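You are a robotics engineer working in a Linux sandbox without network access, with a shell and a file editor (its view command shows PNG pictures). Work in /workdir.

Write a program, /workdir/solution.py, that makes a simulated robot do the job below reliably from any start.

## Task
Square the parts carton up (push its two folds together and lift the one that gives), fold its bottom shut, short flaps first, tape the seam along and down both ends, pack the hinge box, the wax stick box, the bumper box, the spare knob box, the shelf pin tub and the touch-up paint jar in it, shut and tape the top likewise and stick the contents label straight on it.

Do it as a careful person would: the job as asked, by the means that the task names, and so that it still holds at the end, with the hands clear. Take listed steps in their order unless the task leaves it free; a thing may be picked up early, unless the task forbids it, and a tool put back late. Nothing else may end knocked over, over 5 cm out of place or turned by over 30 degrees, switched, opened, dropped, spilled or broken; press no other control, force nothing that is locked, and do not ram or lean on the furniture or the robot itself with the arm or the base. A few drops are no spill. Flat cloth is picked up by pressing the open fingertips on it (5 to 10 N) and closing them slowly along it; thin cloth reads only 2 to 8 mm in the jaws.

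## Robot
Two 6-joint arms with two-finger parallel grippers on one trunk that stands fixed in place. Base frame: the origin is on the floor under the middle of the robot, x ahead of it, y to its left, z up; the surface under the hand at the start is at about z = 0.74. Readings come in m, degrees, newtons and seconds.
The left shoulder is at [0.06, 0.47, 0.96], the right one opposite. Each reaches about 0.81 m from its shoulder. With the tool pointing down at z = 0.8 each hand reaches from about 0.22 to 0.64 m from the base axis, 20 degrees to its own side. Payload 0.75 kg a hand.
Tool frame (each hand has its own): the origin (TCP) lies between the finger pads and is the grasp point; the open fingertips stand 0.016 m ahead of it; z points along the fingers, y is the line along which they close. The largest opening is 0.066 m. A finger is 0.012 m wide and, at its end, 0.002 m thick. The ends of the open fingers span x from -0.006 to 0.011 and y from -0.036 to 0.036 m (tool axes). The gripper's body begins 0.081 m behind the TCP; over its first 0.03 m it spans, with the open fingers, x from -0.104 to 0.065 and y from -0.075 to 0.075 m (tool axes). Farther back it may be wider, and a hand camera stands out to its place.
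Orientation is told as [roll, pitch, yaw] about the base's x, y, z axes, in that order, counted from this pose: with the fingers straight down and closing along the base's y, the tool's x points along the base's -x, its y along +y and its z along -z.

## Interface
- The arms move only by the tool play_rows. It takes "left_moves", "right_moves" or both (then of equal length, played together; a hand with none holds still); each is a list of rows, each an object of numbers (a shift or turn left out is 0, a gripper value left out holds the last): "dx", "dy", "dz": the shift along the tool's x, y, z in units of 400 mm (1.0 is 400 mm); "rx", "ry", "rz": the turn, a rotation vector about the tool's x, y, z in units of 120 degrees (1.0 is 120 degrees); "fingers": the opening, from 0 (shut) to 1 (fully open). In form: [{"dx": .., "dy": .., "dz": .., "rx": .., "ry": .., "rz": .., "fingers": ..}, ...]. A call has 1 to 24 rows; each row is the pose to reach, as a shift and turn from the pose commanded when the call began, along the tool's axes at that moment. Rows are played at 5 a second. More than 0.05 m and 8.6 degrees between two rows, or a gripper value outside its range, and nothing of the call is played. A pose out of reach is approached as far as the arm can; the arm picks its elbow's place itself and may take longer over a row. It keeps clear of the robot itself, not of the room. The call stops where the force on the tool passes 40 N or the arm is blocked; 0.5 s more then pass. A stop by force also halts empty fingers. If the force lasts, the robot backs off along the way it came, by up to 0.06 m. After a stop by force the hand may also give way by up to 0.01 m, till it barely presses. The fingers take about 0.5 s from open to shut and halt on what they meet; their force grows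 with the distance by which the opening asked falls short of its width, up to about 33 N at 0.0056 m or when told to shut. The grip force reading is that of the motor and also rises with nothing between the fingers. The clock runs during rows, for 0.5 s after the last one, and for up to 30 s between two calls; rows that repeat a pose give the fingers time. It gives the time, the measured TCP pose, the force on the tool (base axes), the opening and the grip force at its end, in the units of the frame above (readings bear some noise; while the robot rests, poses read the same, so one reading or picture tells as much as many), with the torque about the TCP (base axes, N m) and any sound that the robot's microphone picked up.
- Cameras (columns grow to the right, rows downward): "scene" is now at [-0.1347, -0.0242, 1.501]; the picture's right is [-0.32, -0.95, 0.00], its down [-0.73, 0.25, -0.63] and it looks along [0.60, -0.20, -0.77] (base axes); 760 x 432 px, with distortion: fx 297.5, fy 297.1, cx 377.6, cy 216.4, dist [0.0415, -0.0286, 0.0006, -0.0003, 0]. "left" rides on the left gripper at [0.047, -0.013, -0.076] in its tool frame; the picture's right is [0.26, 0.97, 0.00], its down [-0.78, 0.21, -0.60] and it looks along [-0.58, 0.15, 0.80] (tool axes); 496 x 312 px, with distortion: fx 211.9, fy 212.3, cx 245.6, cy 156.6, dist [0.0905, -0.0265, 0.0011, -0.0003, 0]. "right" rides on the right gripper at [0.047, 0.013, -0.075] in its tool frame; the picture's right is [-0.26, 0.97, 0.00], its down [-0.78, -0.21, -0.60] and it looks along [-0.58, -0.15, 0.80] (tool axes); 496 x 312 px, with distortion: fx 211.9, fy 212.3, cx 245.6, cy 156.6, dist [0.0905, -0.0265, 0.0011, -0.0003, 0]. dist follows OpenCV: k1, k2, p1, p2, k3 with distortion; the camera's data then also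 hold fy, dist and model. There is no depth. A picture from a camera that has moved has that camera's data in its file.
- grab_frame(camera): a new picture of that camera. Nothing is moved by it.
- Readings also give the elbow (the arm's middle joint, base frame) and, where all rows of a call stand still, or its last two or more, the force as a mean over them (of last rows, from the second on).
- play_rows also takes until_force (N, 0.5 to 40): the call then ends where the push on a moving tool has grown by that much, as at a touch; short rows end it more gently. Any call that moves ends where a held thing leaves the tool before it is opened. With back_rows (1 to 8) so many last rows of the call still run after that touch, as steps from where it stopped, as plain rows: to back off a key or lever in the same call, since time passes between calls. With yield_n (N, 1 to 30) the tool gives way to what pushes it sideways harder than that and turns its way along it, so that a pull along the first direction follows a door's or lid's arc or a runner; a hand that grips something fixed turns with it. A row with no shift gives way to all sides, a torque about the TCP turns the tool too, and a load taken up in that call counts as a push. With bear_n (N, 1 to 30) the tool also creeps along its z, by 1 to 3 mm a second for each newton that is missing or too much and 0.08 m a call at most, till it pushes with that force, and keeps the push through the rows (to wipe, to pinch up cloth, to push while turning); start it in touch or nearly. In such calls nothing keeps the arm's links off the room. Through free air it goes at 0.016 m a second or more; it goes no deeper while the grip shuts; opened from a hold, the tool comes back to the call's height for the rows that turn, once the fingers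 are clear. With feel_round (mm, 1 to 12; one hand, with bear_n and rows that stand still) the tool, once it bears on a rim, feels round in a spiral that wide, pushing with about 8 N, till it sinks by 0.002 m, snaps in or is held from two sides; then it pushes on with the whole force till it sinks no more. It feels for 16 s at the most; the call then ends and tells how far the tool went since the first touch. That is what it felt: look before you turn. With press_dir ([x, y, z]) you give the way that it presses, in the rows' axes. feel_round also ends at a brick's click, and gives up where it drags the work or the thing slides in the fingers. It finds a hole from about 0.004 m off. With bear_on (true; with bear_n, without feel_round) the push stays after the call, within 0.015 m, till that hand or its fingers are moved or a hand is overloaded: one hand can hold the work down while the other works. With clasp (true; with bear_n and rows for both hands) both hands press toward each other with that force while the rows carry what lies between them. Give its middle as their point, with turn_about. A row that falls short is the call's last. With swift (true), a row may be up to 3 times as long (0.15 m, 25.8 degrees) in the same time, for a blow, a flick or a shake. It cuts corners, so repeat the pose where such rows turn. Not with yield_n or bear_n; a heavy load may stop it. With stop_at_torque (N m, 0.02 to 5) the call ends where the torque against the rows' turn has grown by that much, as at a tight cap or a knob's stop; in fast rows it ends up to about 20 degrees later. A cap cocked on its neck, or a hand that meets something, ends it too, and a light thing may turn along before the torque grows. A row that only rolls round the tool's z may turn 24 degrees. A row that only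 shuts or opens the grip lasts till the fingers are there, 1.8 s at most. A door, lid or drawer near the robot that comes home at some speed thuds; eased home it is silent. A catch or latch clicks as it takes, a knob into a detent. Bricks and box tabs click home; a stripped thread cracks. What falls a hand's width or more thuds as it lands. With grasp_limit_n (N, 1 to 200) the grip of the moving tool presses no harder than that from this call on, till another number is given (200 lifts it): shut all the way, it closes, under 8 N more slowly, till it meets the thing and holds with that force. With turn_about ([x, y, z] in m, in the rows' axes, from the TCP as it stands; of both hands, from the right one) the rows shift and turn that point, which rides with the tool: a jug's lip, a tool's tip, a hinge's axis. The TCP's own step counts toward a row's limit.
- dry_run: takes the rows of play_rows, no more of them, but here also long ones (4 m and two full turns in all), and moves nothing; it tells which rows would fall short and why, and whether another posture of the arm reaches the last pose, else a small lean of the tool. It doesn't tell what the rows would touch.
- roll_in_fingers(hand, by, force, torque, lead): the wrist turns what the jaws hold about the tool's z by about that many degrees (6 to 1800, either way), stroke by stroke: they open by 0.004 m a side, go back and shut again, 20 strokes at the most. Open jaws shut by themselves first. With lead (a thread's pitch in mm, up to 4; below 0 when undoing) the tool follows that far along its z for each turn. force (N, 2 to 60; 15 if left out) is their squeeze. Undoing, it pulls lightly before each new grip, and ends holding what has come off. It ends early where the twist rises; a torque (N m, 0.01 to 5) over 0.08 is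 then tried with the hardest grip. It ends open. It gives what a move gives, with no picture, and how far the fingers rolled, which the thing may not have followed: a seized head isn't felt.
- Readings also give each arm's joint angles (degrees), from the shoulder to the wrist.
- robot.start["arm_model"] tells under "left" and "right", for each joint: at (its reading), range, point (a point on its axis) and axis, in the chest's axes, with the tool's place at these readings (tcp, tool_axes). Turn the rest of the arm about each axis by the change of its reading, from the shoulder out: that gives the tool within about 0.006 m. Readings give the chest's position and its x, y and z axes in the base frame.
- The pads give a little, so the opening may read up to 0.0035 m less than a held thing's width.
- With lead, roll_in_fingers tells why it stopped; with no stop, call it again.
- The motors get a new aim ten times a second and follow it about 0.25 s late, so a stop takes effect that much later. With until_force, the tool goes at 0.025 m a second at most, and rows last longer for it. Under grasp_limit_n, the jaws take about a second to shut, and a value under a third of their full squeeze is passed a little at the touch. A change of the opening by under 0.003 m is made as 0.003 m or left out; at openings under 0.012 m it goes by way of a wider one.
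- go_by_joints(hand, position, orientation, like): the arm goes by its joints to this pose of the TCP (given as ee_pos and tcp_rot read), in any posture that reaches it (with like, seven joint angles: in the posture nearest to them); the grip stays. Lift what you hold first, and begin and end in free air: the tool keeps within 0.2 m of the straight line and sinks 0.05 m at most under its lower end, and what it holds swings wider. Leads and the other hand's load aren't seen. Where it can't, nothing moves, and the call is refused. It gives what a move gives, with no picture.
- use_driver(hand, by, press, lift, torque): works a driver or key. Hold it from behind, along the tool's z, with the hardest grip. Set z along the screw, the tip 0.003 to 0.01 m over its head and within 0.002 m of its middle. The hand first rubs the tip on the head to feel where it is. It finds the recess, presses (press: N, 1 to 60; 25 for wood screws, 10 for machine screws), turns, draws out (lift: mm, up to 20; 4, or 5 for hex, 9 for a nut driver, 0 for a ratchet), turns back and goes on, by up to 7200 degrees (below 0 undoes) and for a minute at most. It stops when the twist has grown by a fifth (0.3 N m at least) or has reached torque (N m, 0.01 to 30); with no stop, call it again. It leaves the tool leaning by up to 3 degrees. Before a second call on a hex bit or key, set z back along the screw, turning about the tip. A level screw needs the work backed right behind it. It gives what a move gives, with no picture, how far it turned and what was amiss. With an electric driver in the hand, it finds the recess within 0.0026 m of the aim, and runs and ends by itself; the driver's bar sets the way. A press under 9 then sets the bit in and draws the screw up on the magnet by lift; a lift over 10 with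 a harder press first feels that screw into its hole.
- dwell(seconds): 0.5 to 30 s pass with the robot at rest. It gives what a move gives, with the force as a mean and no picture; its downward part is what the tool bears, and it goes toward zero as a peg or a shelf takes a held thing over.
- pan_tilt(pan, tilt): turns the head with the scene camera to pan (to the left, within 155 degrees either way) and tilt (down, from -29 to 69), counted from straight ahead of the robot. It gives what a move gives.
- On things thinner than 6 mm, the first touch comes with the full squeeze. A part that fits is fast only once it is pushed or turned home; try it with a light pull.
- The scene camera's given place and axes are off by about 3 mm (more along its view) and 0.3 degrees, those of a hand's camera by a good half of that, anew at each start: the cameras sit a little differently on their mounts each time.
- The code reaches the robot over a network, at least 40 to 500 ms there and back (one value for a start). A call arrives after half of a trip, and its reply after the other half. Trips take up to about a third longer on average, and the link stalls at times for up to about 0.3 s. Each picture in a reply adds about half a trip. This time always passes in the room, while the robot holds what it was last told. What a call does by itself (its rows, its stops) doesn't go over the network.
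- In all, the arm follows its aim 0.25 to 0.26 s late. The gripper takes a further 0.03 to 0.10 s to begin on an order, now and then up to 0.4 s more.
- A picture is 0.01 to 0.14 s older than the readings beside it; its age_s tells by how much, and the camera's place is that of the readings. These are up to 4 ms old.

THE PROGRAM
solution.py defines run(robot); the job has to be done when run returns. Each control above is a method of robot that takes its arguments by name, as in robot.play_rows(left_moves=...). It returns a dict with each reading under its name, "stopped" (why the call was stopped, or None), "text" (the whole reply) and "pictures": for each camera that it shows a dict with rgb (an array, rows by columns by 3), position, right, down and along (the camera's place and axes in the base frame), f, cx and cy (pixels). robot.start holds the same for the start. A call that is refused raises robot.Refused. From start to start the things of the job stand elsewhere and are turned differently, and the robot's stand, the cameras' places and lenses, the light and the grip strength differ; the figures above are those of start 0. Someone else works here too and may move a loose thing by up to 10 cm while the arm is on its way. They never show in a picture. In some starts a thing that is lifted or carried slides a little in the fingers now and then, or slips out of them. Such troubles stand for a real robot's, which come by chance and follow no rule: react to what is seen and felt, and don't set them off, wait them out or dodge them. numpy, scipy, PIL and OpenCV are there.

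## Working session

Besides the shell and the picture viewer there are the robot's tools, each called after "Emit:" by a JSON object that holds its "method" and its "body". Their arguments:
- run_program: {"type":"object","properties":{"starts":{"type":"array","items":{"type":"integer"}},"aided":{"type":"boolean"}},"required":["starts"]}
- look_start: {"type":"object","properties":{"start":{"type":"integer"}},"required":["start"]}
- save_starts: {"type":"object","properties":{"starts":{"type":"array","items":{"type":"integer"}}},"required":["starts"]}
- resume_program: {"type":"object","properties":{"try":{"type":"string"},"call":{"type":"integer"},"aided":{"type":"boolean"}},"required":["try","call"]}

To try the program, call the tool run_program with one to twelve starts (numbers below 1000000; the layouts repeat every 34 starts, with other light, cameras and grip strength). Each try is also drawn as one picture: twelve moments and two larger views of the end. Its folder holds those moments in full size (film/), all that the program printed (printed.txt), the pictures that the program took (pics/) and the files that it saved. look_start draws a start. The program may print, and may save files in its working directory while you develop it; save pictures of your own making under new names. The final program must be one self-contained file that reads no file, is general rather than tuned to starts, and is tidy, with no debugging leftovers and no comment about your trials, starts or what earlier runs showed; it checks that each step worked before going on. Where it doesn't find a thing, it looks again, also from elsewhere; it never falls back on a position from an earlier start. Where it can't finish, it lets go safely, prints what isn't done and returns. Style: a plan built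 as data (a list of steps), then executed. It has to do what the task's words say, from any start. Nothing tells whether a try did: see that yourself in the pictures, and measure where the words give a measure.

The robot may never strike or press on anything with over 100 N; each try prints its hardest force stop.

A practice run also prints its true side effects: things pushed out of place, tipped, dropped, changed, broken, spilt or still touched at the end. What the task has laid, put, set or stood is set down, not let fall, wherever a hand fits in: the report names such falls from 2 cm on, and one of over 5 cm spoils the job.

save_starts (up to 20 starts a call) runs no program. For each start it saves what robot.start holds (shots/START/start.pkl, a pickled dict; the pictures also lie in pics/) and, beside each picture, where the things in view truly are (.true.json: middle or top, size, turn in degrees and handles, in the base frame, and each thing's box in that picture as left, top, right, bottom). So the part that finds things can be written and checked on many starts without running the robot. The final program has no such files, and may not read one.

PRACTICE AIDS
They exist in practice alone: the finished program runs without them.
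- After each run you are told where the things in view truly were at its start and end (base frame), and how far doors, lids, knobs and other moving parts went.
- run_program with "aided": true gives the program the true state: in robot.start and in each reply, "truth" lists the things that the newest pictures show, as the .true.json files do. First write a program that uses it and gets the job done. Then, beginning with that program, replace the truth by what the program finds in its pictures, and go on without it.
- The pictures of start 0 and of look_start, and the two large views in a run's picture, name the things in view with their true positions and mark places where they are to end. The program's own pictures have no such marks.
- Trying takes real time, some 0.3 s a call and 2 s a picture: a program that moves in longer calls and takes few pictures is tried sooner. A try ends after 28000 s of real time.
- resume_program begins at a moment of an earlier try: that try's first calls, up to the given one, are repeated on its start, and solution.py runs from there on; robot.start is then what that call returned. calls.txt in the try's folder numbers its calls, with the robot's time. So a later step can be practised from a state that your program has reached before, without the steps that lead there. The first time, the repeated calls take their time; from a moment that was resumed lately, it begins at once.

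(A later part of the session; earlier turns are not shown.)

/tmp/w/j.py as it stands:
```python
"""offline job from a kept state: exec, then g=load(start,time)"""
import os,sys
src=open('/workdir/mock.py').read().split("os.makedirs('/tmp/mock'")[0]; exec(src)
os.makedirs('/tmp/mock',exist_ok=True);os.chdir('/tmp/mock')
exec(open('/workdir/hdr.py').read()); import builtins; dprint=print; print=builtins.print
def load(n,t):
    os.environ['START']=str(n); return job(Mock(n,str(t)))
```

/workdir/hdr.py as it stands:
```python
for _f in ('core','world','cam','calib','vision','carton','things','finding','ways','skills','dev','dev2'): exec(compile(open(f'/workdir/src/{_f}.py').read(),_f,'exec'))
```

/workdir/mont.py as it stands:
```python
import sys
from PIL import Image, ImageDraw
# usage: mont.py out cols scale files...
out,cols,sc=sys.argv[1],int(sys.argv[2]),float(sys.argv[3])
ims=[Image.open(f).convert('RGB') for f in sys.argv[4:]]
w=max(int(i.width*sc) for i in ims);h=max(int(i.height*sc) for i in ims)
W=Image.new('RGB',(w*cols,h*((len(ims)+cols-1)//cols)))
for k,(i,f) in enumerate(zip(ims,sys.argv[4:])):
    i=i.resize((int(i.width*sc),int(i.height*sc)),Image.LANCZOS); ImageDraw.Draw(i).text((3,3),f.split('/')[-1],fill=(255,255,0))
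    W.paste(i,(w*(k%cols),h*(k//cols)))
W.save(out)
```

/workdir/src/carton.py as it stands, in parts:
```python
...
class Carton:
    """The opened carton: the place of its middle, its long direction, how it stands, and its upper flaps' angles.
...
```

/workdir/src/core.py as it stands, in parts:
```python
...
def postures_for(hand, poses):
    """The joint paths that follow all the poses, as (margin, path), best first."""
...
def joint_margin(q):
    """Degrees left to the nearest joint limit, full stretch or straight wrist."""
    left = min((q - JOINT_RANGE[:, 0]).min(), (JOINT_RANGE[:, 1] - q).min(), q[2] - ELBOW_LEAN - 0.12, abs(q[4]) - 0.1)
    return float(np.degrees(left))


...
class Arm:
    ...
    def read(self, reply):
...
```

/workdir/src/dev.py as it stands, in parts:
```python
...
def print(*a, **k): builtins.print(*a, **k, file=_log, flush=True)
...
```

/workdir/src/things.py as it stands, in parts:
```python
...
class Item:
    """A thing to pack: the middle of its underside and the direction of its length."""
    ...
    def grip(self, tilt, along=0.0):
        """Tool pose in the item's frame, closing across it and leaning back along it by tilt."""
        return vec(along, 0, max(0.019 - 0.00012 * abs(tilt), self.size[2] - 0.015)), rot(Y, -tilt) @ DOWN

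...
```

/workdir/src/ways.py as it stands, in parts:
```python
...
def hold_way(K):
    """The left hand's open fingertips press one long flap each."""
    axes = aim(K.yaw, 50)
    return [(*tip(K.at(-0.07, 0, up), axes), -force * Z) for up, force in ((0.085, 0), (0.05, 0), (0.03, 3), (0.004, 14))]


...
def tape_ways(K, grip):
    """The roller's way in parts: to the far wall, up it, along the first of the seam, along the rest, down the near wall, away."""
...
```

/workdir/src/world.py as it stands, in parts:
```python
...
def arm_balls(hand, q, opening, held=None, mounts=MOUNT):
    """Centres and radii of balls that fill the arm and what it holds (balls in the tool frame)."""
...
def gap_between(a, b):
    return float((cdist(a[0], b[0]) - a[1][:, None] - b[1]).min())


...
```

```bash
cd /workdir; cut -c1-170 runs/083_start5/log.txt | grep -v '!!'
```

```text
== tape () t=641
#316 see carton at [ 0.358 -0.143] -63.9 sh 1 fl [86. 50.] err [-0. -4.  1.] 0.2 sh 0.4 true 88 88 49 48 [0.99]
#323 see tape gun  [0.78 1.  ]
  tilt 8
#328 see tape gun [0. 1.] -3 [0.78 0.97]
  tilt 8
#330 see tape gun [-3. -2.] -1 [0.88]
  tilt 8
#335 gun r p[ 0.536 -0.67   0.773] e[-1.  1.  1.] dq[ 0.1 -0.1  0.1 -0.1 -0.5  0.2] F[-9.  3. -0.] o0.0466
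  gun 0.0232 22.9
#337  r p[ 0.536 -0.665  0.779] e[-2.  1. -3.] dq[0.  0.1 0.5 0.1 0.2 0. ] F[-1.  1. -4.] o0.0222
   true   [0.0511 0.     0.0028] [-0.  -1.5 -0. ]
#339  r p[ 0.537 -0.58   0.826] e[-1.  2.  1.] dq[ 0.2 -0.2 -0.   0.5 -0.2 -0.9] F[ 5.  2. -4.] o0.0218
   true   [0.0506 0.     0.0031] [ 0.  -3.4  0. ]
#340  r p[ 0.537 -0.58   0.882] e[-1.  1. -3.] dq[0.2 0.2 0.2 0.1 0.  0.2] F[ 0. -1. -6.] o0.0218
   true   [0.0506 0.     0.0033] [ 0. -3.  0.]
#345 see carton at [ 0.358 -0.143] -63.8 sh 2 fl [88. 50.] err [-0. -3.  1.] 0.3 sh 0.9 true 88 49 48 [0.96]
#347 see carton at [ 0.358 -0.143] -63.8 sh 1 fl [90. 50.] err [-0. -3.  1.] 0.4 sh 0.2 true 88 88 49 48 [0.95]
#349 press l p[ 0.323 -0.069  0.946] e[1. 2. 2.] dq[ 0.1 -0.4  0.1  0.3  0.3 -0.2] F[ 0.  0. 17.] o0.0648
#349  C[0.278, -0.175, 0.876] y-64 t90 lb=90 fb=90 bb=90 rb=90 lw=89 
  gun grip [0.0536 0.     0.0049] [-0.  -0.4  0. ] 0.75
   true   [0.0553 0.     0.0081] [ 0.  -3.1 -0. ]
#356 see carton at [ 0.356 -0.141] -63.7 sh 4 fl [90. 90.] err [-0. -2.  0.] 0.5 sh 3.1 true 90 90 90 90 [0.96]
357 r(172,13,-15) lean -66 e[-0.  1.  0.] F[ 2.  3. -8.] o0.0218
358 r(160,10,-46) lean -66 e[-2. -0. -0.] F[-2.  0. -5.] o0.0218
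359 r(141,11,-55) lean -66 e[-0.  1.  1.] F[ 2.  2. -5.] o0.0218
360 r(132,8,-55) lean -66 e[-3. -1. -1.] F[ 1. -2. -4.] o0.0218
   >> 361 ['heard: rip']
361 r(132,8,-12) lean -65 e[-4. -0. -3.] F[ 1.  0. -6.] o0.0218
362 r(147,11,21) lean -39 e[-1.  2.  1.] F[ 2.  3. -6.] o0.0218
363 r(110,12,28) lean 1 e[-1.  1.  2.] F[ 0. -0. -6.] o0.0218
   >> 365 ['heard: rip']
365 r(112,8,15) lean 1 e[-0. -0.  2.] F[-1.  3.  3.] o0.0218
   >> 366 ['heard: rip, rip']
366 r(34,9,13) lean 5 e[1. 1. 0.] F[-0.  5.  2.] o0.0218
#371 press l p[ 0.386 -0.041  0.937] e[-1.  2. -2.] dq[ 0.1 -0.1  0.3  0.3  0.2 -0.8] F[-7.  7. 12.] o0.0
#371  C[0.279, -0.176, 0.876] y-64 t90 lb=90 bb=90 fb=90 lw=89 
   >> 372 ['heard: rip, rip, rip']
372 r(-104,8,12) lean 10 e[ 1.  1. -2.] F[ 3. -0. -0.] o0.0218
373 r(-113,8,29) lean 25 e[0. 0. 2.] F[ 3. -0. -5.] o0.0218
374 r(-151,7,20) lean 55 e[2. 0. 5.] F[ 7. -4. -5.] o0.0218
375 r(-148,7,-8) lean 74 e[1. 0. 6.] F[ 2. -2. -4.] o0.0218
   >> 377 ['heard: rip']
377 r(-136,7,-23) lean 73 e[ 1.  1. -7.] F[-9.  4. -6.] o0.0221
   >> 378 ['heard: rip']
378 r(-136,5,-65) lean 72 e[ 2.  1. -1.] F[ 3. -2. -3.] o0.0221
KEEP wall time 779.2 n 378
379 r(-160,6,-59) lean 67 e[ 0. -0.  1.] F[ 7. -2. -3.] o0.0221
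380 r(-167,7,-32) lean 48 e[-1.  1. -7.] F[-4.  4. -6.] o0.0221
381 r(-166,6,-4) lean 33 e[-2.  1. -5.] F[-7.  3. -6.] o0.0221
382 r(-166,6,27) lean 18 e[-2.  2. -5.] F[-7.  4. -4.] o0.0221
   >> 383 ['heard: snap']
383 r(-167,5,69) lean 8 e[-2.  1. -5.] F[-1.  1. -6.] o0.0221
  tilt 8
  gun grip [0.0533 0.     0.0093] [0. 1. 0.] 0.66
   true   [0.0509 0.     0.0031] [-0.  -1.6 -0. ]
  tilt 8
#395  r p[ 0.531 -0.665  0.786] e[-3.  0. -3.] dq[ 0.  -0.   0.7 -0.4  0.2  0.2] F[-4.  1. -3.] o0.0218
#402 see carton at [ 0.358 -0.142] -63.5 sh 3 fl [90. 90.] [0.97]
KEEP taped time 832.0 n 402
== bring_to_packing_place (Carry(roll=-35, turn=180, up=-0.025, top=0.94, force=12),) t=832
#416 see carton at [ 0.358 -0.142] -63.5 sh 3 fl [90. 90.] [0.98]
  best -0.004 431
  goal [0.348 0.    0.792] -78
#417 see carton at [ 0.358 -0.142] -63.5 sh 3 fl [90. 90.] [0.97]
#423 see carton at [ 0.358 -0.142] -63.5 sh 3 fl [90. 90.] err [-0. -2.  1.] 0.6 sh 1.4 true 90 90 90 90 [0.97]
#428  l p[ 0.294 -0.019  0.849] e[-1. -4.  1.] dq[-0.1  0.2 -0.6  0.4  0.2 -0.2] F[-6.  8. -0.] o0.0
#428  r p[ 0.421 -0.267  0.85 ] e[ 1.  2. -1.] dq[ 0.1  0.2 -0.1  0.3 -0.3  0.4] F[-3. -7. -0.] o0.0562
#428  C[0.281, -0.179, 0.877] y-63 t90 rb=90 lb=90 fb=90 bb=90 lw=89 
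   box c[ 0.359 -0.142  0.964] u[ 0.45 -0.89 -0.01] a[ 0.    0.01 -1.  ] th89 n9 res2.2
#432  l p[0.319 0.137 0.936] e[ 0. -1. -0.] dq[-0.1  0.1 -0.3  0.1  0.1 -0.2] F[-4. 12. -0.] o0.0
#432  r p[ 0.375 -0.135  0.941] e[-4.  2. -1.] dq[ 0.4  0.   0.2 -0.2  0.   0.3] F[ -3. -11.  -1.] o0.0558
   box c[0.348 0.001 0.911] u[ 0.21 -0.98  0.02] a[-0.01  0.02  1.  ] th89 n9 res2.4
#436 see carton at [ 0.348 -0.004] -77.6 sh 1 fl [ 2. -1.] err [-2. -5. -0.] 0.2 sh 1.9 true 1 0 [0.99]
KEEP turned time 903.9 n 436
== pack ('wax stick box',) t=904
#437 see carton at [ 0.348 -0.004] -77.5 sh 1 fl [ 2. -1.] err [-2. -5. -0.] 0.2 sh 2.1 true 1 0 [0.99]
#443 see wax stick box [ 0. -3.] 0 [0.7]
#445 pick l p[0.36  0.687 0.757] e[ 0.  1. -1.] dq[ 0.   0.2 -0.1  0.2 -0.  -0.4] F[-3. -2. -0.] o0.052
  width 0.031
  in hand [-1.  0. -1.] [0. 4. 0.] 0.65
   true    [ 1. -0.  1.] tilt 4 planned 2.0
#453 see carton at [ 0.351 -0.003] -76.9 sh 1 fl [1. 1.] err [ 0. -4. -0.] 0.8 sh 2.6 true 1 0 -0 1 [0.99]
#453 see carton at [ 0.353 -0.007] -75.1 sh 1 fl [-0. -1.] err [ 3. -8. -0.] 2.7 sh 2.1 true 1 0 -0 1 [0.7]
#456 above l p[0.344 0.039 0.814] e[-0. -1. -0.] dq[-0.1 -0.   0.1 -0.  -0.2 -0. ] F[ 5. -8.  0.] o0.031
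#457 low l p[0.344 0.041 0.774] e[-1.  1.  0.] dq[-0.1 -0.2  0.3  0.1 -0.1 -0.4] F[-6. 11. -1.] o0.031
#458 at l p[0.341 0.053 0.765] e[-1. -0.  1.] dq[-0.1 -0.2  0.3 -0.  -0.2  0.2] F[-3.  5.  1.] o0.031
#462 see wax stick box [-0.  1.] -4 [0.4]
   IN wax stick box du-2 da-0 yaw-0 tilt0 [ 7. 29.]
== pack ('bumper box',) t=953
#463 see carton at [ 0.351 -0.003] -77.0 sh 1 fl [1. 1.] err [-0. -4. -0.] 0.8 sh 2.6 true 1 0 -0 1 [1.]
#467 see bumper box [-11.  11.] -90 [0.35]
#471 see bumper box [ 1. -5.] -0 [0.56]
#474 see bumper box [ 2. -3.] -0 [0.91]
   >> 477 ['stopped in row 3 (left hand): the force on the tool passed its limit at 40 N (the readings are from after the stop); the commanded pose is now the mea']
#477 pick l p[0.445 0.595 0.758] e[ 0. -0.  0.] dq[0. 0. 0. 0. 0. 0.] F[-8. -1. 11.] o0.0606
  width 0.0386
  in hand [-5.  0.  5.] [0. 2. 0.] 0.73
   true    [ 0. -0.  4.] tilt 4 planned 3.0
#484 see carton at [ 0.352 -0.004] -77.2 sh 2 fl [1. 1.] err [ 1. -5. -0.] 0.6 sh 2.8 true 1 0 -0 1 [0.98]
#484 see carton at [ 0.348 -0.01 ] -75.6 sh 1 fl [ 1. -1.] err [ -3. -11.  -0.] 2.2 sh 2.3 true 1 0 -0 1 [0.84]
#488 above l p[ 0.356 -0.06   0.811] e[-1.  1. -1.] dq[ 0.   0.   0.3 -0.6  0.1  0.7] F[-4.  4. -0.] o0.0386
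#490 low l p[ 0.356 -0.06   0.77 ] e[-1.  1. -2.] dq[ 0.   0.1  0.2 -0.4  0.   0.6] F[-2.  1. -1.] o0.0386
#492 at l p[ 0.362 -0.076  0.767] e[ 2. -2.  5.] dq[ 0.  -0.3 -0.1 -0.3  0.3  0.2] F[-2.  1.  5.] o0.0386
#496 see bumper box [-1. -2.] -1 [0.]
   IN bumper box du-1 da2 yaw1 tilt0 [ 7. 27.]
== pack ('hinge box',) t=1020
#497 see carton at [ 0.351 -0.004] -76.4 sh 1 fl [1. 1.] err [ 1. -4. -0.] 0.7 sh 2.5 true 1 0 -0 1 [1.]
#504 see hinge box [ 0. -2.] 2 [0.51]
#509 pick l p[0.341 0.494 0.766] e[ 0. -0.  1.] dq[-0.2 -0.2  0.   0.5 -0.1 -0.4] F[-1.  1. -1.] o0.0659
  width 0.0435
  in hand [-0.  0.  2.] [ 0. -1.  0.] 0.62
   true    [ 1. -2.  4.] tilt 20 planned 19.0
#518 see carton at [ 0.351 -0.004] -76.7 sh 1 fl [1. 0.] err [ 2. -4. -0.] 0.4 sh 2.3 true 1 0 -0 1 [0.97]
#518 see carton at [ 0.348 -0.004] -73.5 sh 1 fl [ 2. -0.] err [-1. -4. -0.] 3.6 sh 2.0 true 1 0 -0 1 [0.67]
#524 above l p[ 0.32  -0.013  0.827] e[1. 0. 1.] dq[ 0.1 -0.3  0.4  0.  -0.4 -0. ] F[-4.  5. -2.] o0.0435
#526 low l p[ 0.321 -0.013  0.786] e[ 1. -0.  1.] dq[ 0.1 -0.1  0.  -0.1 -0.2 -0. ] F[ 4. -5. -2.] o0.0435
#528 at l p[ 0.321 -0.014  0.778] e[ 1. -1.  2.] dq[ 0.1 -0.3  0.1 -0.1 -0.3  0.1] F[-2.  3.  1.] o0.0435
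#532 see hinge box [-2. -2.] -2 [0.67]
   IN hinge box du-1 da6 yaw-0 tilt3 [ 3. 47.]
== pack ('touch-up paint jar',) t=1081
#533 see carton at [ 0.35  -0.004] -76.9 sh 1 fl [1. 1.] err [ 1. -4. -0.] 0.2 sh 2.1 true 1 0 -0 1 [1.]
#537 see touch-up paint jar [-1. -2.] 0 [0.69]
#540 pick l p[0.337 0.314 0.766] e[-1.  1. -1.] dq[ 0.1  0.1  0.2 -0.2 -0.2  0. ] F[-1.  1. -1.] o0.0606
  width 0.0384
  in hand [-3.  0. -2.] [ 0. -2.  0.] 0.67
   true    [-1. -1. -2.] tilt 20 planned 19.0
#548 see carton at [ 0.35  -0.004] -76.4 sh 1 fl [1. 0.] err [ 0. -4. -0.] 0.6 sh 2.3 true 1 0 -0 1 [1.]
#548 see carton at [ 0.337 -0.005] -74.1 sh 1 fl [ -6. -10.] err [-13.  -6.  -0.] 2.9 sh 1.8 true 1 0 -0 1 [0.77]
#554 above l p[0.376 0.025 0.827] e[0. 1. 1.] dq[ 0.  -0.1  0.1  0.1  0.1 -0.1] F[ 2. -3. -1.] o0.0384
#557 low l p[0.375 0.025 0.785] e[-1.  1. -1.] dq[-0.  -0.   0.3  0.2 -0.1 -0.1] F[-5.  8. -1.] o0.0384
#558 at l p[0.376 0.024 0.776] e[ 0. -0. -1.] dq[ 0.   0.1  0.1  0.1 -0.3 -0.2] F[ 4. -7. -1.] o0.0384
#562 see touch-up paint jar [-2. -2.] 0 [0.81]
   IN touch-up paint jar du2 da-5 yaw1 tilt0 [ 4. 46.]
== pack ('shelf pin tub',) t=1132
#563 see carton at [ 0.347 -0.005] -76.5 sh 1 fl [1. 1.] err [-0. -4. -0.] 0.6 sh 2.4 true 1 0 -0 1 [1.]
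#567 see shelf pin tub [-1. -2.] 0 [0.5]
#569 pick l p[0.399 0.4   0.758] e[-2.  1. -1.] dq[ 0.2 -0.   0.1 -1.2 -0.1  1.3] F[-1.  1. -2.] o0.061
  width 0.0386
  in hand [-1.  0. -2.] [ 0. -0.  0.] 0.8
   true    [-0. -1. -0.] tilt 19 planned 19.0
#576 see carton at [ 0.347 -0.005] -76.2 sh 1 fl [1. 0.] err [-0. -4. -0.] 0.9 sh 2.6 true 1 0 -0 1 [1.]
#576 see carton at [ 0.345 -0.004] -74.5 sh 2 fl [ 1. -0.] err [-2. -4. -0.] 2.7 sh 3.1 true 1 0 -0 1 [0.66]
#579 above l p[ 0.391 -0.038  0.819] e[-1.  2. -0.] dq[ 0.  -0.3  0.7  0.3 -0.4 -0.3] F[-2.  4. -1.] o0.0386
#581 low l p[ 0.392 -0.04   0.78 ] e[-0. -0.  1.] dq[ 0.  -0.1  0.1 -0.2 -0.1  0. ] F[ 0. -1.  0.] o0.0386
#582 at l p[ 0.389 -0.023  0.772] e[1. 1. 2.] dq[ 0.2 -0.2 -0.  -0.2  0.3  0.3] F[-5. 12.  1.] o0.0386
#586 see shelf pin tub  [0.]
   unseen shelf pin tub
== pack ('spare knob box',) t=1175
#587 see carton at [ 0.348 -0.005] -76.3 sh 1 fl [1. 0.] err [ 0. -4. -0.] 0.9 sh 2.6 true 1 0 -0 0 [0.99]
#592 see spare knob box [-0. -2.] 0 [0.83]
#596 pick l p[0.458 0.316 0.765] e[-1.  1.  0.] dq[ 0.  -0.3  0.6  0.1 -0.4 -0.6] F[-4.  2.  0.] o0.0616
  width 0.0451
  in hand [-1.  0.  7.] [ 0. 12.  0.] 0.56
   true    [ 0. -1.  2.] tilt 19 planned 19.0
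#604 see carton at [ 0.348 -0.005] -76.8 sh 1 fl [1. 1.] err [ 0. -4. -0.] 0.3 sh 2.2 true 1 0 -0 0 [1.]
#604 see carton at [ 0.346 -0.001] -76.6 sh 1 fl [-8. -1.] err [-2. -1. -0.] 0.6 sh 1.9 true 1 0 -0 0 [0.72]
#606 above l p[ 0.317 -0.014  0.866] e[1. 0. 1.] dq[-0.   0.  -0.2  0.2  0.1 -0.1] F[-7.  8. -2.] o0.0451
#607 low l p[ 0.316 -0.013  0.825] e[-0.  1. -1.] dq[-0.  -0.2  0.4 -0.  -0.3  0.1] F[ 2. -4.  1.] o0.0451
#609 at l p[ 0.318 -0.014  0.82 ] e[2. 0. 4.] dq[ 0.1 -0.5  0.   0.1  0.1 -0.1] F[-3.  6.  1.] o0.0451
#613 see spare knob box [-3. -6.] 89 [0.44]
   IN spare knob box du-2 da6 yaw-88 tilt3 [44. 86.]
KEEP packed time 1220.0 n 613
== bring_to_closing_place ('standing on its bottom', Carry(roll=180, turn=0, up=0.025, top=0.85, force=15)) t=1220
#614 see carton at [ 0.348 -0.005] -76.8 sh 1 fl [1. 1.] err [ 0. -5. -0.] 0.4 sh 2.1 true 1 0 -0 0 [1.]
  best 0.01 111
  goal [ 0.366 -0.14   0.792] -74
#615 see carton at [ 0.348 -0.005] -76.9 sh 1 fl [1. 1.] err [ 0. -4. -0.] 0.2 sh 2.0 true 1 0 -0 0 [1.]
#623 see carton at [ 0.346 -0.005] -76.8 sh 1 fl [ 1. -1.] err [-2. -5. -0.] 0.2 sh 2.1 true 1 0 [0.99]
#626  l p[0.315 0.132 0.813] e[ 2. -1.  0.] dq[-0.1 -0.  -0.2 -0.5  0.2 -0. ] F[-6. 15.  1.] o0.0
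#626  r p[ 0.376 -0.14   0.82 ] e[-2.  3. -0.] dq[ 0.4  0.1 -0.   0.2  0.   0. ] F[ -0. -12.   1.] o0.056
#626  C[0.433, 0.018, 0.792] y-77 t90 lb=90 rb=90 lw=89 rw=89 
   box c[ 0.345 -0.003  0.819] u[ 0.22 -0.98 -0.  ] a[0. 0. 1.] th89 n7 res1.8
#628  l p[ 0.328 -0.005  0.845] e[ 1. -1. -1.] dq[ 0.   0.2 -0.3  0.2  0.3 -0.1] F[-3. 14. -2.] o0.0
#628  r p[ 0.401 -0.274  0.849] e[-4.  2. -5.] dq[ 0.3  0.4  0.3 -0.2 -0.3 -0.3] F[  3. -12.  -3.] o0.056
   box c[ 0.368 -0.137  0.822] u[ 0.26 -0.96 -0.01] a[ 0.   -0.01  1.  ] th89 n8 res2.2
#632 see carton at [ 0.367 -0.14 ] -74.0 sh 0 fl [ 1. -1.] err [-2. -2. -0.] 0.3 sh 1.7 true 1 0 [0.99]
KEEP brought time 1260.2 n 632
== fold ('short',) t=1260
#633 see carton at [ 0.367 -0.14 ] -73.9 sh 1 fl [ 1. -1.] err [-2. -2. -0.] 0.4 sh 1.9 true 1 0 [0.98]
#641 see carton at [ 0.368 -0.14 ] -74.0 sh 0 fl [ 2. -0.] err [-1. -2. -0.] 0.3 sh 1.4 true 1 0 -0 0 [0.99]
#643  l p[ 0.339 -0.045  0.915] e[-1. -1.  0.] dq[-0.1 -0.  -0.  -0.   0.  -0.2] F[-6. 11. -1.] o0.0
#643  r p[ 0.396 -0.238  0.911] e[ 0. -1. -3.] dq[-0.2  0.3  0.2  0.  -0.1  0.2] F[ 3. -5. -0.] o0.0
#643  C[0.452, -0.113, 0.792] y-74 t90 rb=90 rt=26 lt=29 rw=89 lw=89 
#644  l p[ 0.348 -0.075  0.873] e[-1. -2.  4.] dq[-0.2 -0.3 -0.1  0.1 -0.2 -0.3] F[-3.  6.  2.] o0.0
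#644  r p[ 0.386 -0.205  0.869] e[-2.  2.  1.] dq[ 0.3 -0.   0.   0.2  0.1  0.2] F[-2.  1.  3.] o0.0
#644  C[0.452, -0.113, 0.792] y-74 t90 rb=90 rt=78 lt=76 rw=89 lw=89 
#645  l p[ 0.342 -0.055  0.822] e[-1. -3.  4.] dq[-0.2 -0.2 -0.4 -0.3  0.  -0.2] F[ 5. -8.  3.] o0.0
#645  r p[ 0.391 -0.224  0.822] e[-2.  5.  4.] dq[ 0.5 -0.3 -0.1  0.6  0.5 -0.2] F[0. 8. 7.] o0.0
#645  C[0.452, -0.113, 0.792] y-74 t90 lb=90 rb=90 rt=139 lt=139 rw=89 lw=89 
#646  C[0.452, -0.113, 0.792] y-74 t90 lb=90 rb=90 rt=139 lt=139 rw=89 lw=89 
#649 see carton at [ 0.368 -0.141] -74.4 sh -0 fl [89. -0.] err [-1. -3.  0.] -0.1 sh 0.9 true 84 84 -0 0 [0.99]
== fold ('long',) t=1303
#650 see carton at [ 0.368 -0.141] -74.5 sh -0 fl [90. -0.] err [-1. -3.  0.] -0.2 sh 0.8 true 84 84 -0 0 [0.99]
#659 see carton at [ 0.367 -0.141] -74.4 sh -1 fl [89. -0.] err [-2. -3. -0.] -0.1 sh 0.2 true 84 84 -0 0 [0.96]
#663  l p[ 0.413 -0.057  0.914] e[3. 3. 1.] dq[ 0.4 -0.2  0.3 -0.1 -0.1  0.1] F[4. 4. 0.] o0.0
#663  r p[ 0.285 -0.107  0.914] e[-2.  1. -2.] dq[ 0.2  0.2 -0.2  0.6  0.1 -0.6] F[-8. -3. -1.] o0.0
#663  C[0.453, -0.114, 0.792] y-74 t90 lb=90 bt=29 ft=28 lt=85 rt=85 lw=90 
#664  l p[ 0.38  -0.065  0.872] e[5. 5. 1.] dq[ 0.6 -0.3  0.2  0.2 -0.2  0.1] F[ 6. -0.  3.] o0.0
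#664  r p[ 0.32  -0.098  0.871] e[-3.  1. -2.] dq[0.3 0.1 0.  0.5 0.1 0. ] F[-4. -1.  4.] o0.0
#664  C[0.453, -0.114, 0.792] y-74 t90 lb=90 lt=89 bt=78 ft=76 rt=89 lw=90 
#665  l p[ 0.379 -0.066  0.866] e[5. 4. 2.] dq[ 0.5 -0.4  0.2  0.4 -0.1 -0.2] F[3. 0. 2.] o0.0
#665  r p[ 0.321 -0.097  0.864] e[-2.  1. -2.] dq[ 0.3  0.3 -0.2  0.6  0.3 -0.2] F[-2.  1.  3.] o0.0
#665  C[0.453, -0.114, 0.792] y-74 t90 lb=90 bb=90 lt=89 bt=85 ft=82 lw=90 
#666  C[0.453, -0.114, 0.792] y-74 t90 lb=90 bb=90 lt=89 bt=84 ft=82 lw=90 
#669 see carton at [ 0.37  -0.141] -74.4 sh 0 fl [87. 48.] err [ 0. -2. -0.] -0.4 sh 0.2 true 87 87 48 46 [0.96]
KEEP top folded time 1342.7 n 669
== tape () t=1343
#670 see carton at [ 0.37 -0.14] -74.4 sh 1 fl [88. 48.] err [ 0. -2. -0.] -0.3 sh 0.9 true 87 87 48 46 [0.96]
#678 see tape gun  [0.79 1.  ]
  tilt 8
#682 see tape gun [1. 1.] -2 [0.79 0.97]
  tilt 8
#684 see tape gun [-3. -2.] -1 [0.91]
  tilt 8
#687 gun r p[ 0.532 -0.675  0.771] e[-1.  0. -1.] dq[-0.   0.1  0.1  0.  -0.2 -0.1] F[-0. -0. -1.] o0.0458
  gun 0.023 23.0
#689  r p[ 0.531 -0.669  0.777] e[-2.  1. -6.] dq[0.  0.6 0.2 0.1 0.  0.4] F[ 7. -3. -4.] o0.0222
   true   [0.0505 0.     0.0018] [-0.  -0.5 -0. ]
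#691  r p[ 0.534 -0.586  0.824] e[ 0. -0. -1.] dq[-0.1 -0.2  0.   0.5  0.5 -0.8] F[-2. -0. -1.] o0.0218
   true   [0.0502 0.     0.0014] [ 0.  -2.8  0. ]
#692  r p[ 0.534 -0.585  0.879] e[-0. -0. -6.] dq[-0.   0.7 -0.2  0.2  0.2 -0.1] F[ 1. -1. -7.] o0.0218
   true   [0.0502 0.     0.0013] [ 0.  -2.7 -0. ]
#697 see carton at [ 0.37 -0.14] -74.4 sh 1 fl [90. 48.] err [ 0. -3. -0.] -0.1 sh 0.9 true 87 48 46 [0.95]
#699 see carton at [ 0.37 -0.14] -74.3 sh 0 fl [90. 48.] err [ 0. -2. -0.] -0.2 sh 0.4 true 87 87 48 46 [0.95]
#703 press l p[ 0.348 -0.061  0.862] e[-1.  1.  4.] dq[ 0.  -0.7  0.5 -0.1  0.  -0.1] F[ 1. -0. 16.] o0.0646
#703  C[0.453, -0.114, 0.792] y-74 t90 lb=90 lt=90 ft=90 bt=90 lw=90 
  gun grip [0.053  0.     0.0039] [ 0.  -0.5  0. ] 0.73
   true   [0.054  0.     0.0058] [-0.  -3.2  0. ]
#710 see carton at [ 0.369 -0.139] -74.1 sh -0 fl [90. 90.] err [-0. -0. -0.] -0.0 sh -0.1 true 90 90 90 [1.]
711 r(171,8,-5) lean -60 e[-0. -1. -2.] F[ 0.  0. -6.] o0.0218
712 r(160,10,-33) lean -60 e[-1. -0. -2.] F[-1.  0. -5.] o0.0218
713 r(140,7,-45) lean -60 e[-1. -2. -4.] F[-1.  1. -5.] o0.0218
   >> 715 ['heard: rip']
715 r(134,6,-44) lean -60 e[-1. -1. -2.] F[ 3. -0. -5.] o0.0218
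   >> 716 ['heard: rip']
716 r(134,5,-13) lean -59 e[-2. -1. -2.] F[ 5.  1. -5.] o0.0218
717 r(147,8,17) lean -39 e[-0. -0. -2.] F[  0.  -4. -10.] o0.0218
718 r(107,9,28) lean -0 e[-1.  0.  1.] F[-1. -2. -3.] o0.0218
   >> 719 ['heard: rip']
719 r(107,6,14) lean -1 e[ 1. -0. -1.] F[1. 2. 1.] o0.0218
   >> 720 ['heard: rip, rip']
720 r(31,7,14) lean 5 e[ 1.  1. -1.] F[1. 2. 2.] o0.0218
#725 press l p[ 0.415 -0.042  0.853] e[-0.  2. -1.] dq[ 0.1 -0.3  0.4  0.5  0.1 -0.5] F[-6.  5. 13.] o0.0
#725  C[0.453, -0.114, 0.792] y-74 t90 lb=90 fb=90 lt=90 ft=90 bt=90 lw=90 
   >> 726 ['heard: rip, rip, rip']
726 r(-109,4,13) lean 10 e[ 0. -0. -2.] F[-4.  3.  1.] o0.0218
727 r(-118,4,30) lean 24 e[ 0. -0.  3.] F[ 1.  1. -4.] o0.0218
728 r(-156,6,19) lean 53 e[2. 0. 9.] F[ 6. -3. -2.] o0.0218
   >> 729 ['the left forearm leant on something, up to 9 N', 'heard: snap']
729 r(-230,13,-49) lean 33 e[-0.  3. 26.] F[-11.   4.   2.] o0.0304
   >> 730 ['the left forearm leant on something, up to 10 N']
   >> 733 ['stopped in row 4 (right hand): the force on the tool passed its limit at 40 N (the readings are from after the stop); the commanded pose is now the me']
733 r(-170,10,-91) lean 48 e[ 0. -0. -0.] F[11. -4. -2.] o0.0275
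734 r(-184,13,-82) lean 45 e[4. 4. 7.] F[-15.   6.  -8.] o0.0274
KEEP wall time 1481.5 n 734
   >> 735 ['the left forearm leant on something, up to 6 N']
735 r(-216,10,-68) lean 38 e[-1. -1. 14.] F[ 2. -1. -6.] o0.0272
   >> 736 ['the left forearm leant on something, up to 6 N', 'stopped in row 3 (right hand): the force on the tool passed its limit at 40 N (the readings are from after t
736 r(-200,7,-83) lean 42 e[-0. -0. -0.] F[14. -7. -2.] o0.0248
   >> 737 ['stopped in row 4 (right hand): the force on the tool passed its limit at 40 N (the readings are from after the stop); the commanded pose is now the me']
737 r(-170,10,-84) lean 51 e[ 0. -0. -0.] F[15. -6. -1.] o0.0227
   >> 738 ['stopped in row 4 (right hand): the force on the tool passed its limit at 40 N (the readings are from after the stop); the commanded pose is now the me']
738 r(-144,15,-88) lean 56 e[ 0. -0.  0.] F[13. -5. -2.] o0.0218
739 r(-165,27,95) lean 10 e[-3. -3. 11.] F[ 3. -0. -6.] o0.0218
  tilt 8
  gun grip [0.0604 0.     0.0104] [-0.  -6.2  0. ] 0.76
   true   [0.0587 0.     0.0049] [ -0.  -10.7  -0. ]
  tilt 10
#753  r p[ 0.533 -0.661  0.786] e[-5.  6. -6.] dq[ 0.1  0.5  0.   1.3 -1.3  0.5] F[-6.  2. -1.] o0.0218
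#760 see carton at [ 0.37  -0.142] -74.5 sh 0 fl [90. 90.] err [-1. -3.  0.] 0.2 sh 0.3 true [1.]
KEEP top taped time 1538.8 n 760
== stick_label () t=1539
#764 see label [-1. -1.] 0 [0.73 1.  ]
#767 see carton at [ 0.37  -0.142] -74.5 sh 0 fl [90. 90.] err [-0. -3.  0.] 0.2 sh 0.5 true [1.]
  best 0.0086 164
  goal [ 0.379 -0.15   0.792] -66
#768 see carton at [ 0.37  -0.142] -74.4 sh 0 fl [90. 90.] err [-1. -3.  0.] 0.3 sh 0.5 true [1.]
#777 see carton at [ 0.37  -0.141] -74.4 sh 0 fl [90. 90.] err [-0. -2. -0.] -0.2 sh 0.7 true 90 90 90 [1.]
#783  l p[ 0.333 -0.008  0.813] e[ 0. -2.  0.] dq[-0.1  0.3 -0.6 -0.1 -0.  -0.2] F[-5. 15. -0.] o0.0
#783  r p[ 0.406 -0.276  0.821] e[-1.  1.  0.] dq[ 0.2 -0.1  0.3  0.1 -0.1  0. ] F[ -3. -12.   1.] o0.0558
#783  C[0.454, -0.117, 0.792] y-74 t90 lb=90 rb=90 rt=90 lt=90 ft=90 lw=90 rw=90 
   box c[ 0.368 -0.141  0.818] u[ 0.28 -0.96  0.03] a[-0.01  0.03  1.  ] th90 n8 res2.3
#785  l p[ 0.321 -0.023  0.84 ] e[-0. -2. -6.] dq[-0.   1.1 -0.7  0.3  0.  -0.2] F[-6.  9. -5.] o0.0
#785  r p[ 0.435 -0.276  0.853] e[-2.  2. -1.] dq[ 0.4  0.   0.1 -0.1 -0.1 -0.1] F[  4. -10.  -2.] o0.0558
   box c[ 0.379 -0.149  0.821] u[ 0.41 -0.91  0.02] a[-0.02  0.01  1.  ] th90 n9 res2.4
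#789 see carton at [ 0.381 -0.151] -66.0 sh 0 fl [90. 90.] err [ 1. -2. -0.] -0.3 sh 0.6 true 90 90 90 90 [0.99]
  turn -45 0.007677830287740171
#792 see label [-2. -1.] -0 [0.74 1.  ]
#795 see label [-2. -1.] 0 [0.73 1.  ]
#798  l p[ 0.47  -0.002  0.818] e[ 1. -1. -0.] dq[ 0.   0.2 -0.3  0.1  0.  -0.3] F[ 0. -0. -0.] o0.023
0.0018
#800 label u-92 a153 z74 yaw48 tilt29 [ 45. 102.]
#803 see carton at [ 0.381 -0.151] -65.6 sh 1 fl [90. 90.] err [ 0. -2. -0.] 0.1 sh 0.8 true 90 90 90 90 [0.96]
#805 see carton at [ 0.381 -0.151] -65.5 sh 1 fl [90. 90.] err [ 1. -2. -0.] 0.2 sh 1.0 true 90 90 90 90 [0.94]
#805 label u12 a47 z85 yaw-1 tilt23 [ 64. 106.]
#809 label u3 a46 z12 yaw-1 tilt11 [ 2. 23.]
#809  l p[ 0.42  -0.073  0.865] e[ 0. -2. 10.] dq[-0.1 -0.9  0.2 -0.5  0.  -0.2] F[-7.  5.  3.] o0.0003
#813 label u2 a47 z12 yaw-1 tilt22 [ 2. 23.]
#816 label u1 a47 z3 yaw-1 tilt4 [2. 5.]
#820 label u1 a47 z2 yaw-1 tilt0 [1. 2.]
#821 label u1 a47 z2 yaw-1 tilt0 [1. 2.]
#822 label u1 a47 z2 yaw-1 tilt0 [1. 2.]
#823 label u1 a47 z2 yaw-1 tilt0 [1. 2.]
#827 see carton at [ 0.381 -0.152] -65.6 sh 1 fl [90. 90.] [0.96]
#827 label u1 a46 z2 yaw-0 tilt0 [1. 2.]
KEEP labelled time 1689.1 n 827
```

View /workdir/runs/083_start5/film.png

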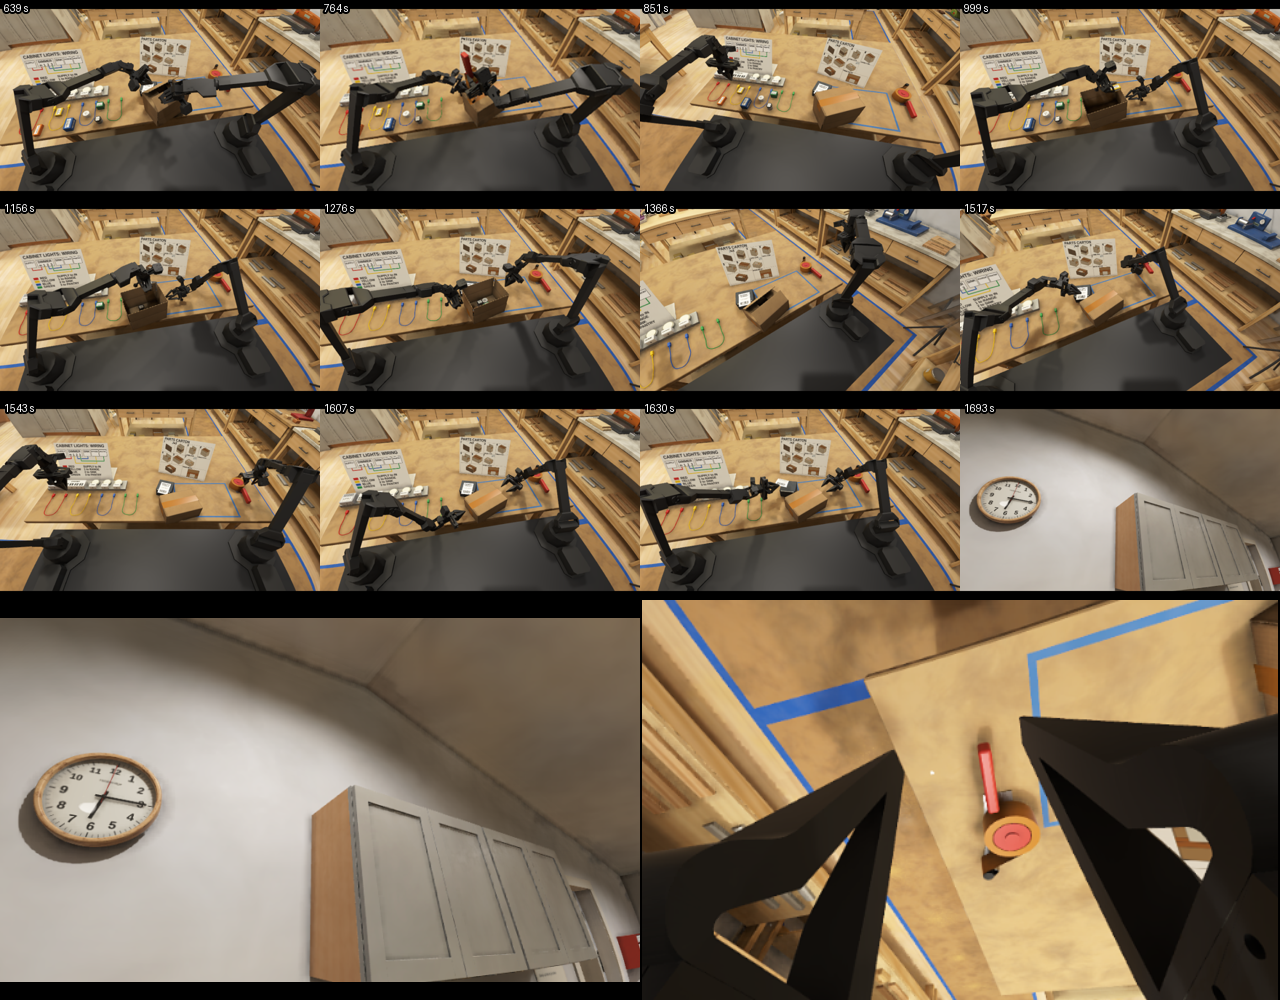

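```bash
cd /workdir; cat > /tmp/w/t5.py <<'E'
exec(open('/tmp/w/j.py').read())
g=load(5,553.0)
for h,a in g.arm.items(): a.offset=np.zeros(6)
MOUNT.update(NOMINAL)
g.held[R]=GUN_HELD
def gap(K,lp,way,op):
    try:
        B=arm_balls(L,ik(L,*lp[:2]),op); m=joint_margin(ik(L,*lp[:2]))
        return min(gap_between(B,arm_balls(R,q,.022,GUN_HELD)) for q in postures_for(R,way)[0][1][::2])*1000,m
    except OutOfReach: return -99,0
for stance in (UPRIGHT,ON_FLAPS):
 for x,y,yaw in ((.37,-.14,-74),(.358,-.143,-64),(.378,-.125,-66),(.378,-.125,-58),(.35,-.16,-66),(.34,-.15,-56)):
    K=Carton(vec(x,y,0),yaw,stance); P=tape_ways(K,GUN_GRIP); s=f"{stance[-6:]} {x} {y} {yaw} first {gap(K,hold_way(K)[-1],sum(P[:3],[]),.066)[0]:.0f}"
    for az,dn in ((-45,27),(-45,35),(-55,27),(-55,35),(-35,27),(-45,15)):
        lp=tip(K.at(-.068,.06,.004),aim(K.yaw+az,dn,-90)); s+=' | %.0f m%.0f'%gap(K,lp,P[2][-1:]+sum(P[3:],[]),0)
    print(s)
print(BERTHS[BUMPERS]); it=Item(BUMPERS,vec(0,0,0),0)
for t in (0,15,28,36,42,50):
    p,A=it.grip(t); print(t,[(p+A@vec(x,0,.016))[2].round(4) for x in (-.006,.011)])
E
python3 /tmp/w/t5.py; python3 mont.py /tmp/a.png 3 0.9 runs/083_start5/top.png runs/083_start5/top2.png $(ls runs/083_start5/pics/*left.png | sed -n '4,7p'); sed -n '468,476p' runs/083_start5/calls.txt
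```

```text
bottom 0.37 -0.14 -74 first 82 | -13 m9 | -21 m11 | -37 m-6 | -38 m-3 | -9 m17 | -16 m5
bottom 0.358 -0.143 -64 first 82 | 21 m21 | 18 m22 | 31 m15 | 31 m17 | 5 m26 | 29 m17
bottom 0.378 -0.125 -66 first 82 | 21 m18 | 18 m20 | 19 m11 | 15 m14 | 5 m24 | 26 m14
bottom 0.378 -0.125 -58 first 82 | 21 m25 | 18 m26 | 31 m19 | 31 m21 | 5 m29 | 29 m20
bottom 0.35 -0.16 -66 first 82 | 21 m18 | 18 m20 | 31 m11 | 31 m13 | 5 m23 | 29 m14
bottom 0.34 -0.15 -56 first 82 | 21 m27 | 18 m29 | 31 m23 | 31 m25 | 5 m31 | 29 m23
 flaps 0.37 -0.14 -74 first 82 | -11 m17 | -15 m17 | -99 m0 | -99 m0 | 3 m25 | -11 m14
 flaps 0.358 -0.143 -64 first 82 | 31 m29 | 30 m30 | 31 m22 | 31 m23 | 27 m35 | 31 m26
 flaps 0.378 -0.125 -66 first 82 | 31 m27 | 23 m28 | 24 m19 | 20 m20 | 27 m33 | 31 m24
 flaps 0.378 -0.125 -58 first 82 | 31 m34 | 30 m34 | 31 m28 | 31 m29 | 27 m38 | 31 m31
 flaps 0.35 -0.16 -66 first 82 | 31 m26 | 30 m27 | 31 m19 | 31 m19 | 27 m32 | 31 m24
 flaps 0.34 -0.15 -56 first 82 | 31 m37 | 30 m38 | 31 m32 | 31 m33 | 27 m31 | 31 m34
Berth(first=0.072, last=0.086, across=-0.008, level=0.007, tilts=(36, 42), offset=-0.016)
0 [np.float64(0.003), np.float64(0.003)]
15 [np.float64(0.0033), np.float64(-0.0011)]
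28 [np.float64(0.0043), np.float64(-0.0037)]
36 [np.float64(0.0053), np.float64(-0.0047)]
42 [np.float64(0.0061), np.float64(-0.0053)]
50 [np.float64(0.0073), np.float64(-0.0057)]
468 978.9 s play_rows
469 980.3 s play_rows
470 980.5 s grab_frame
471 982.7 s play_rows
472 984.7 s play_rows
473 986.0 s play_rows
474 987.8 s play_rows
475 989.5 s play_rows
476 993.3 s play_rows
```

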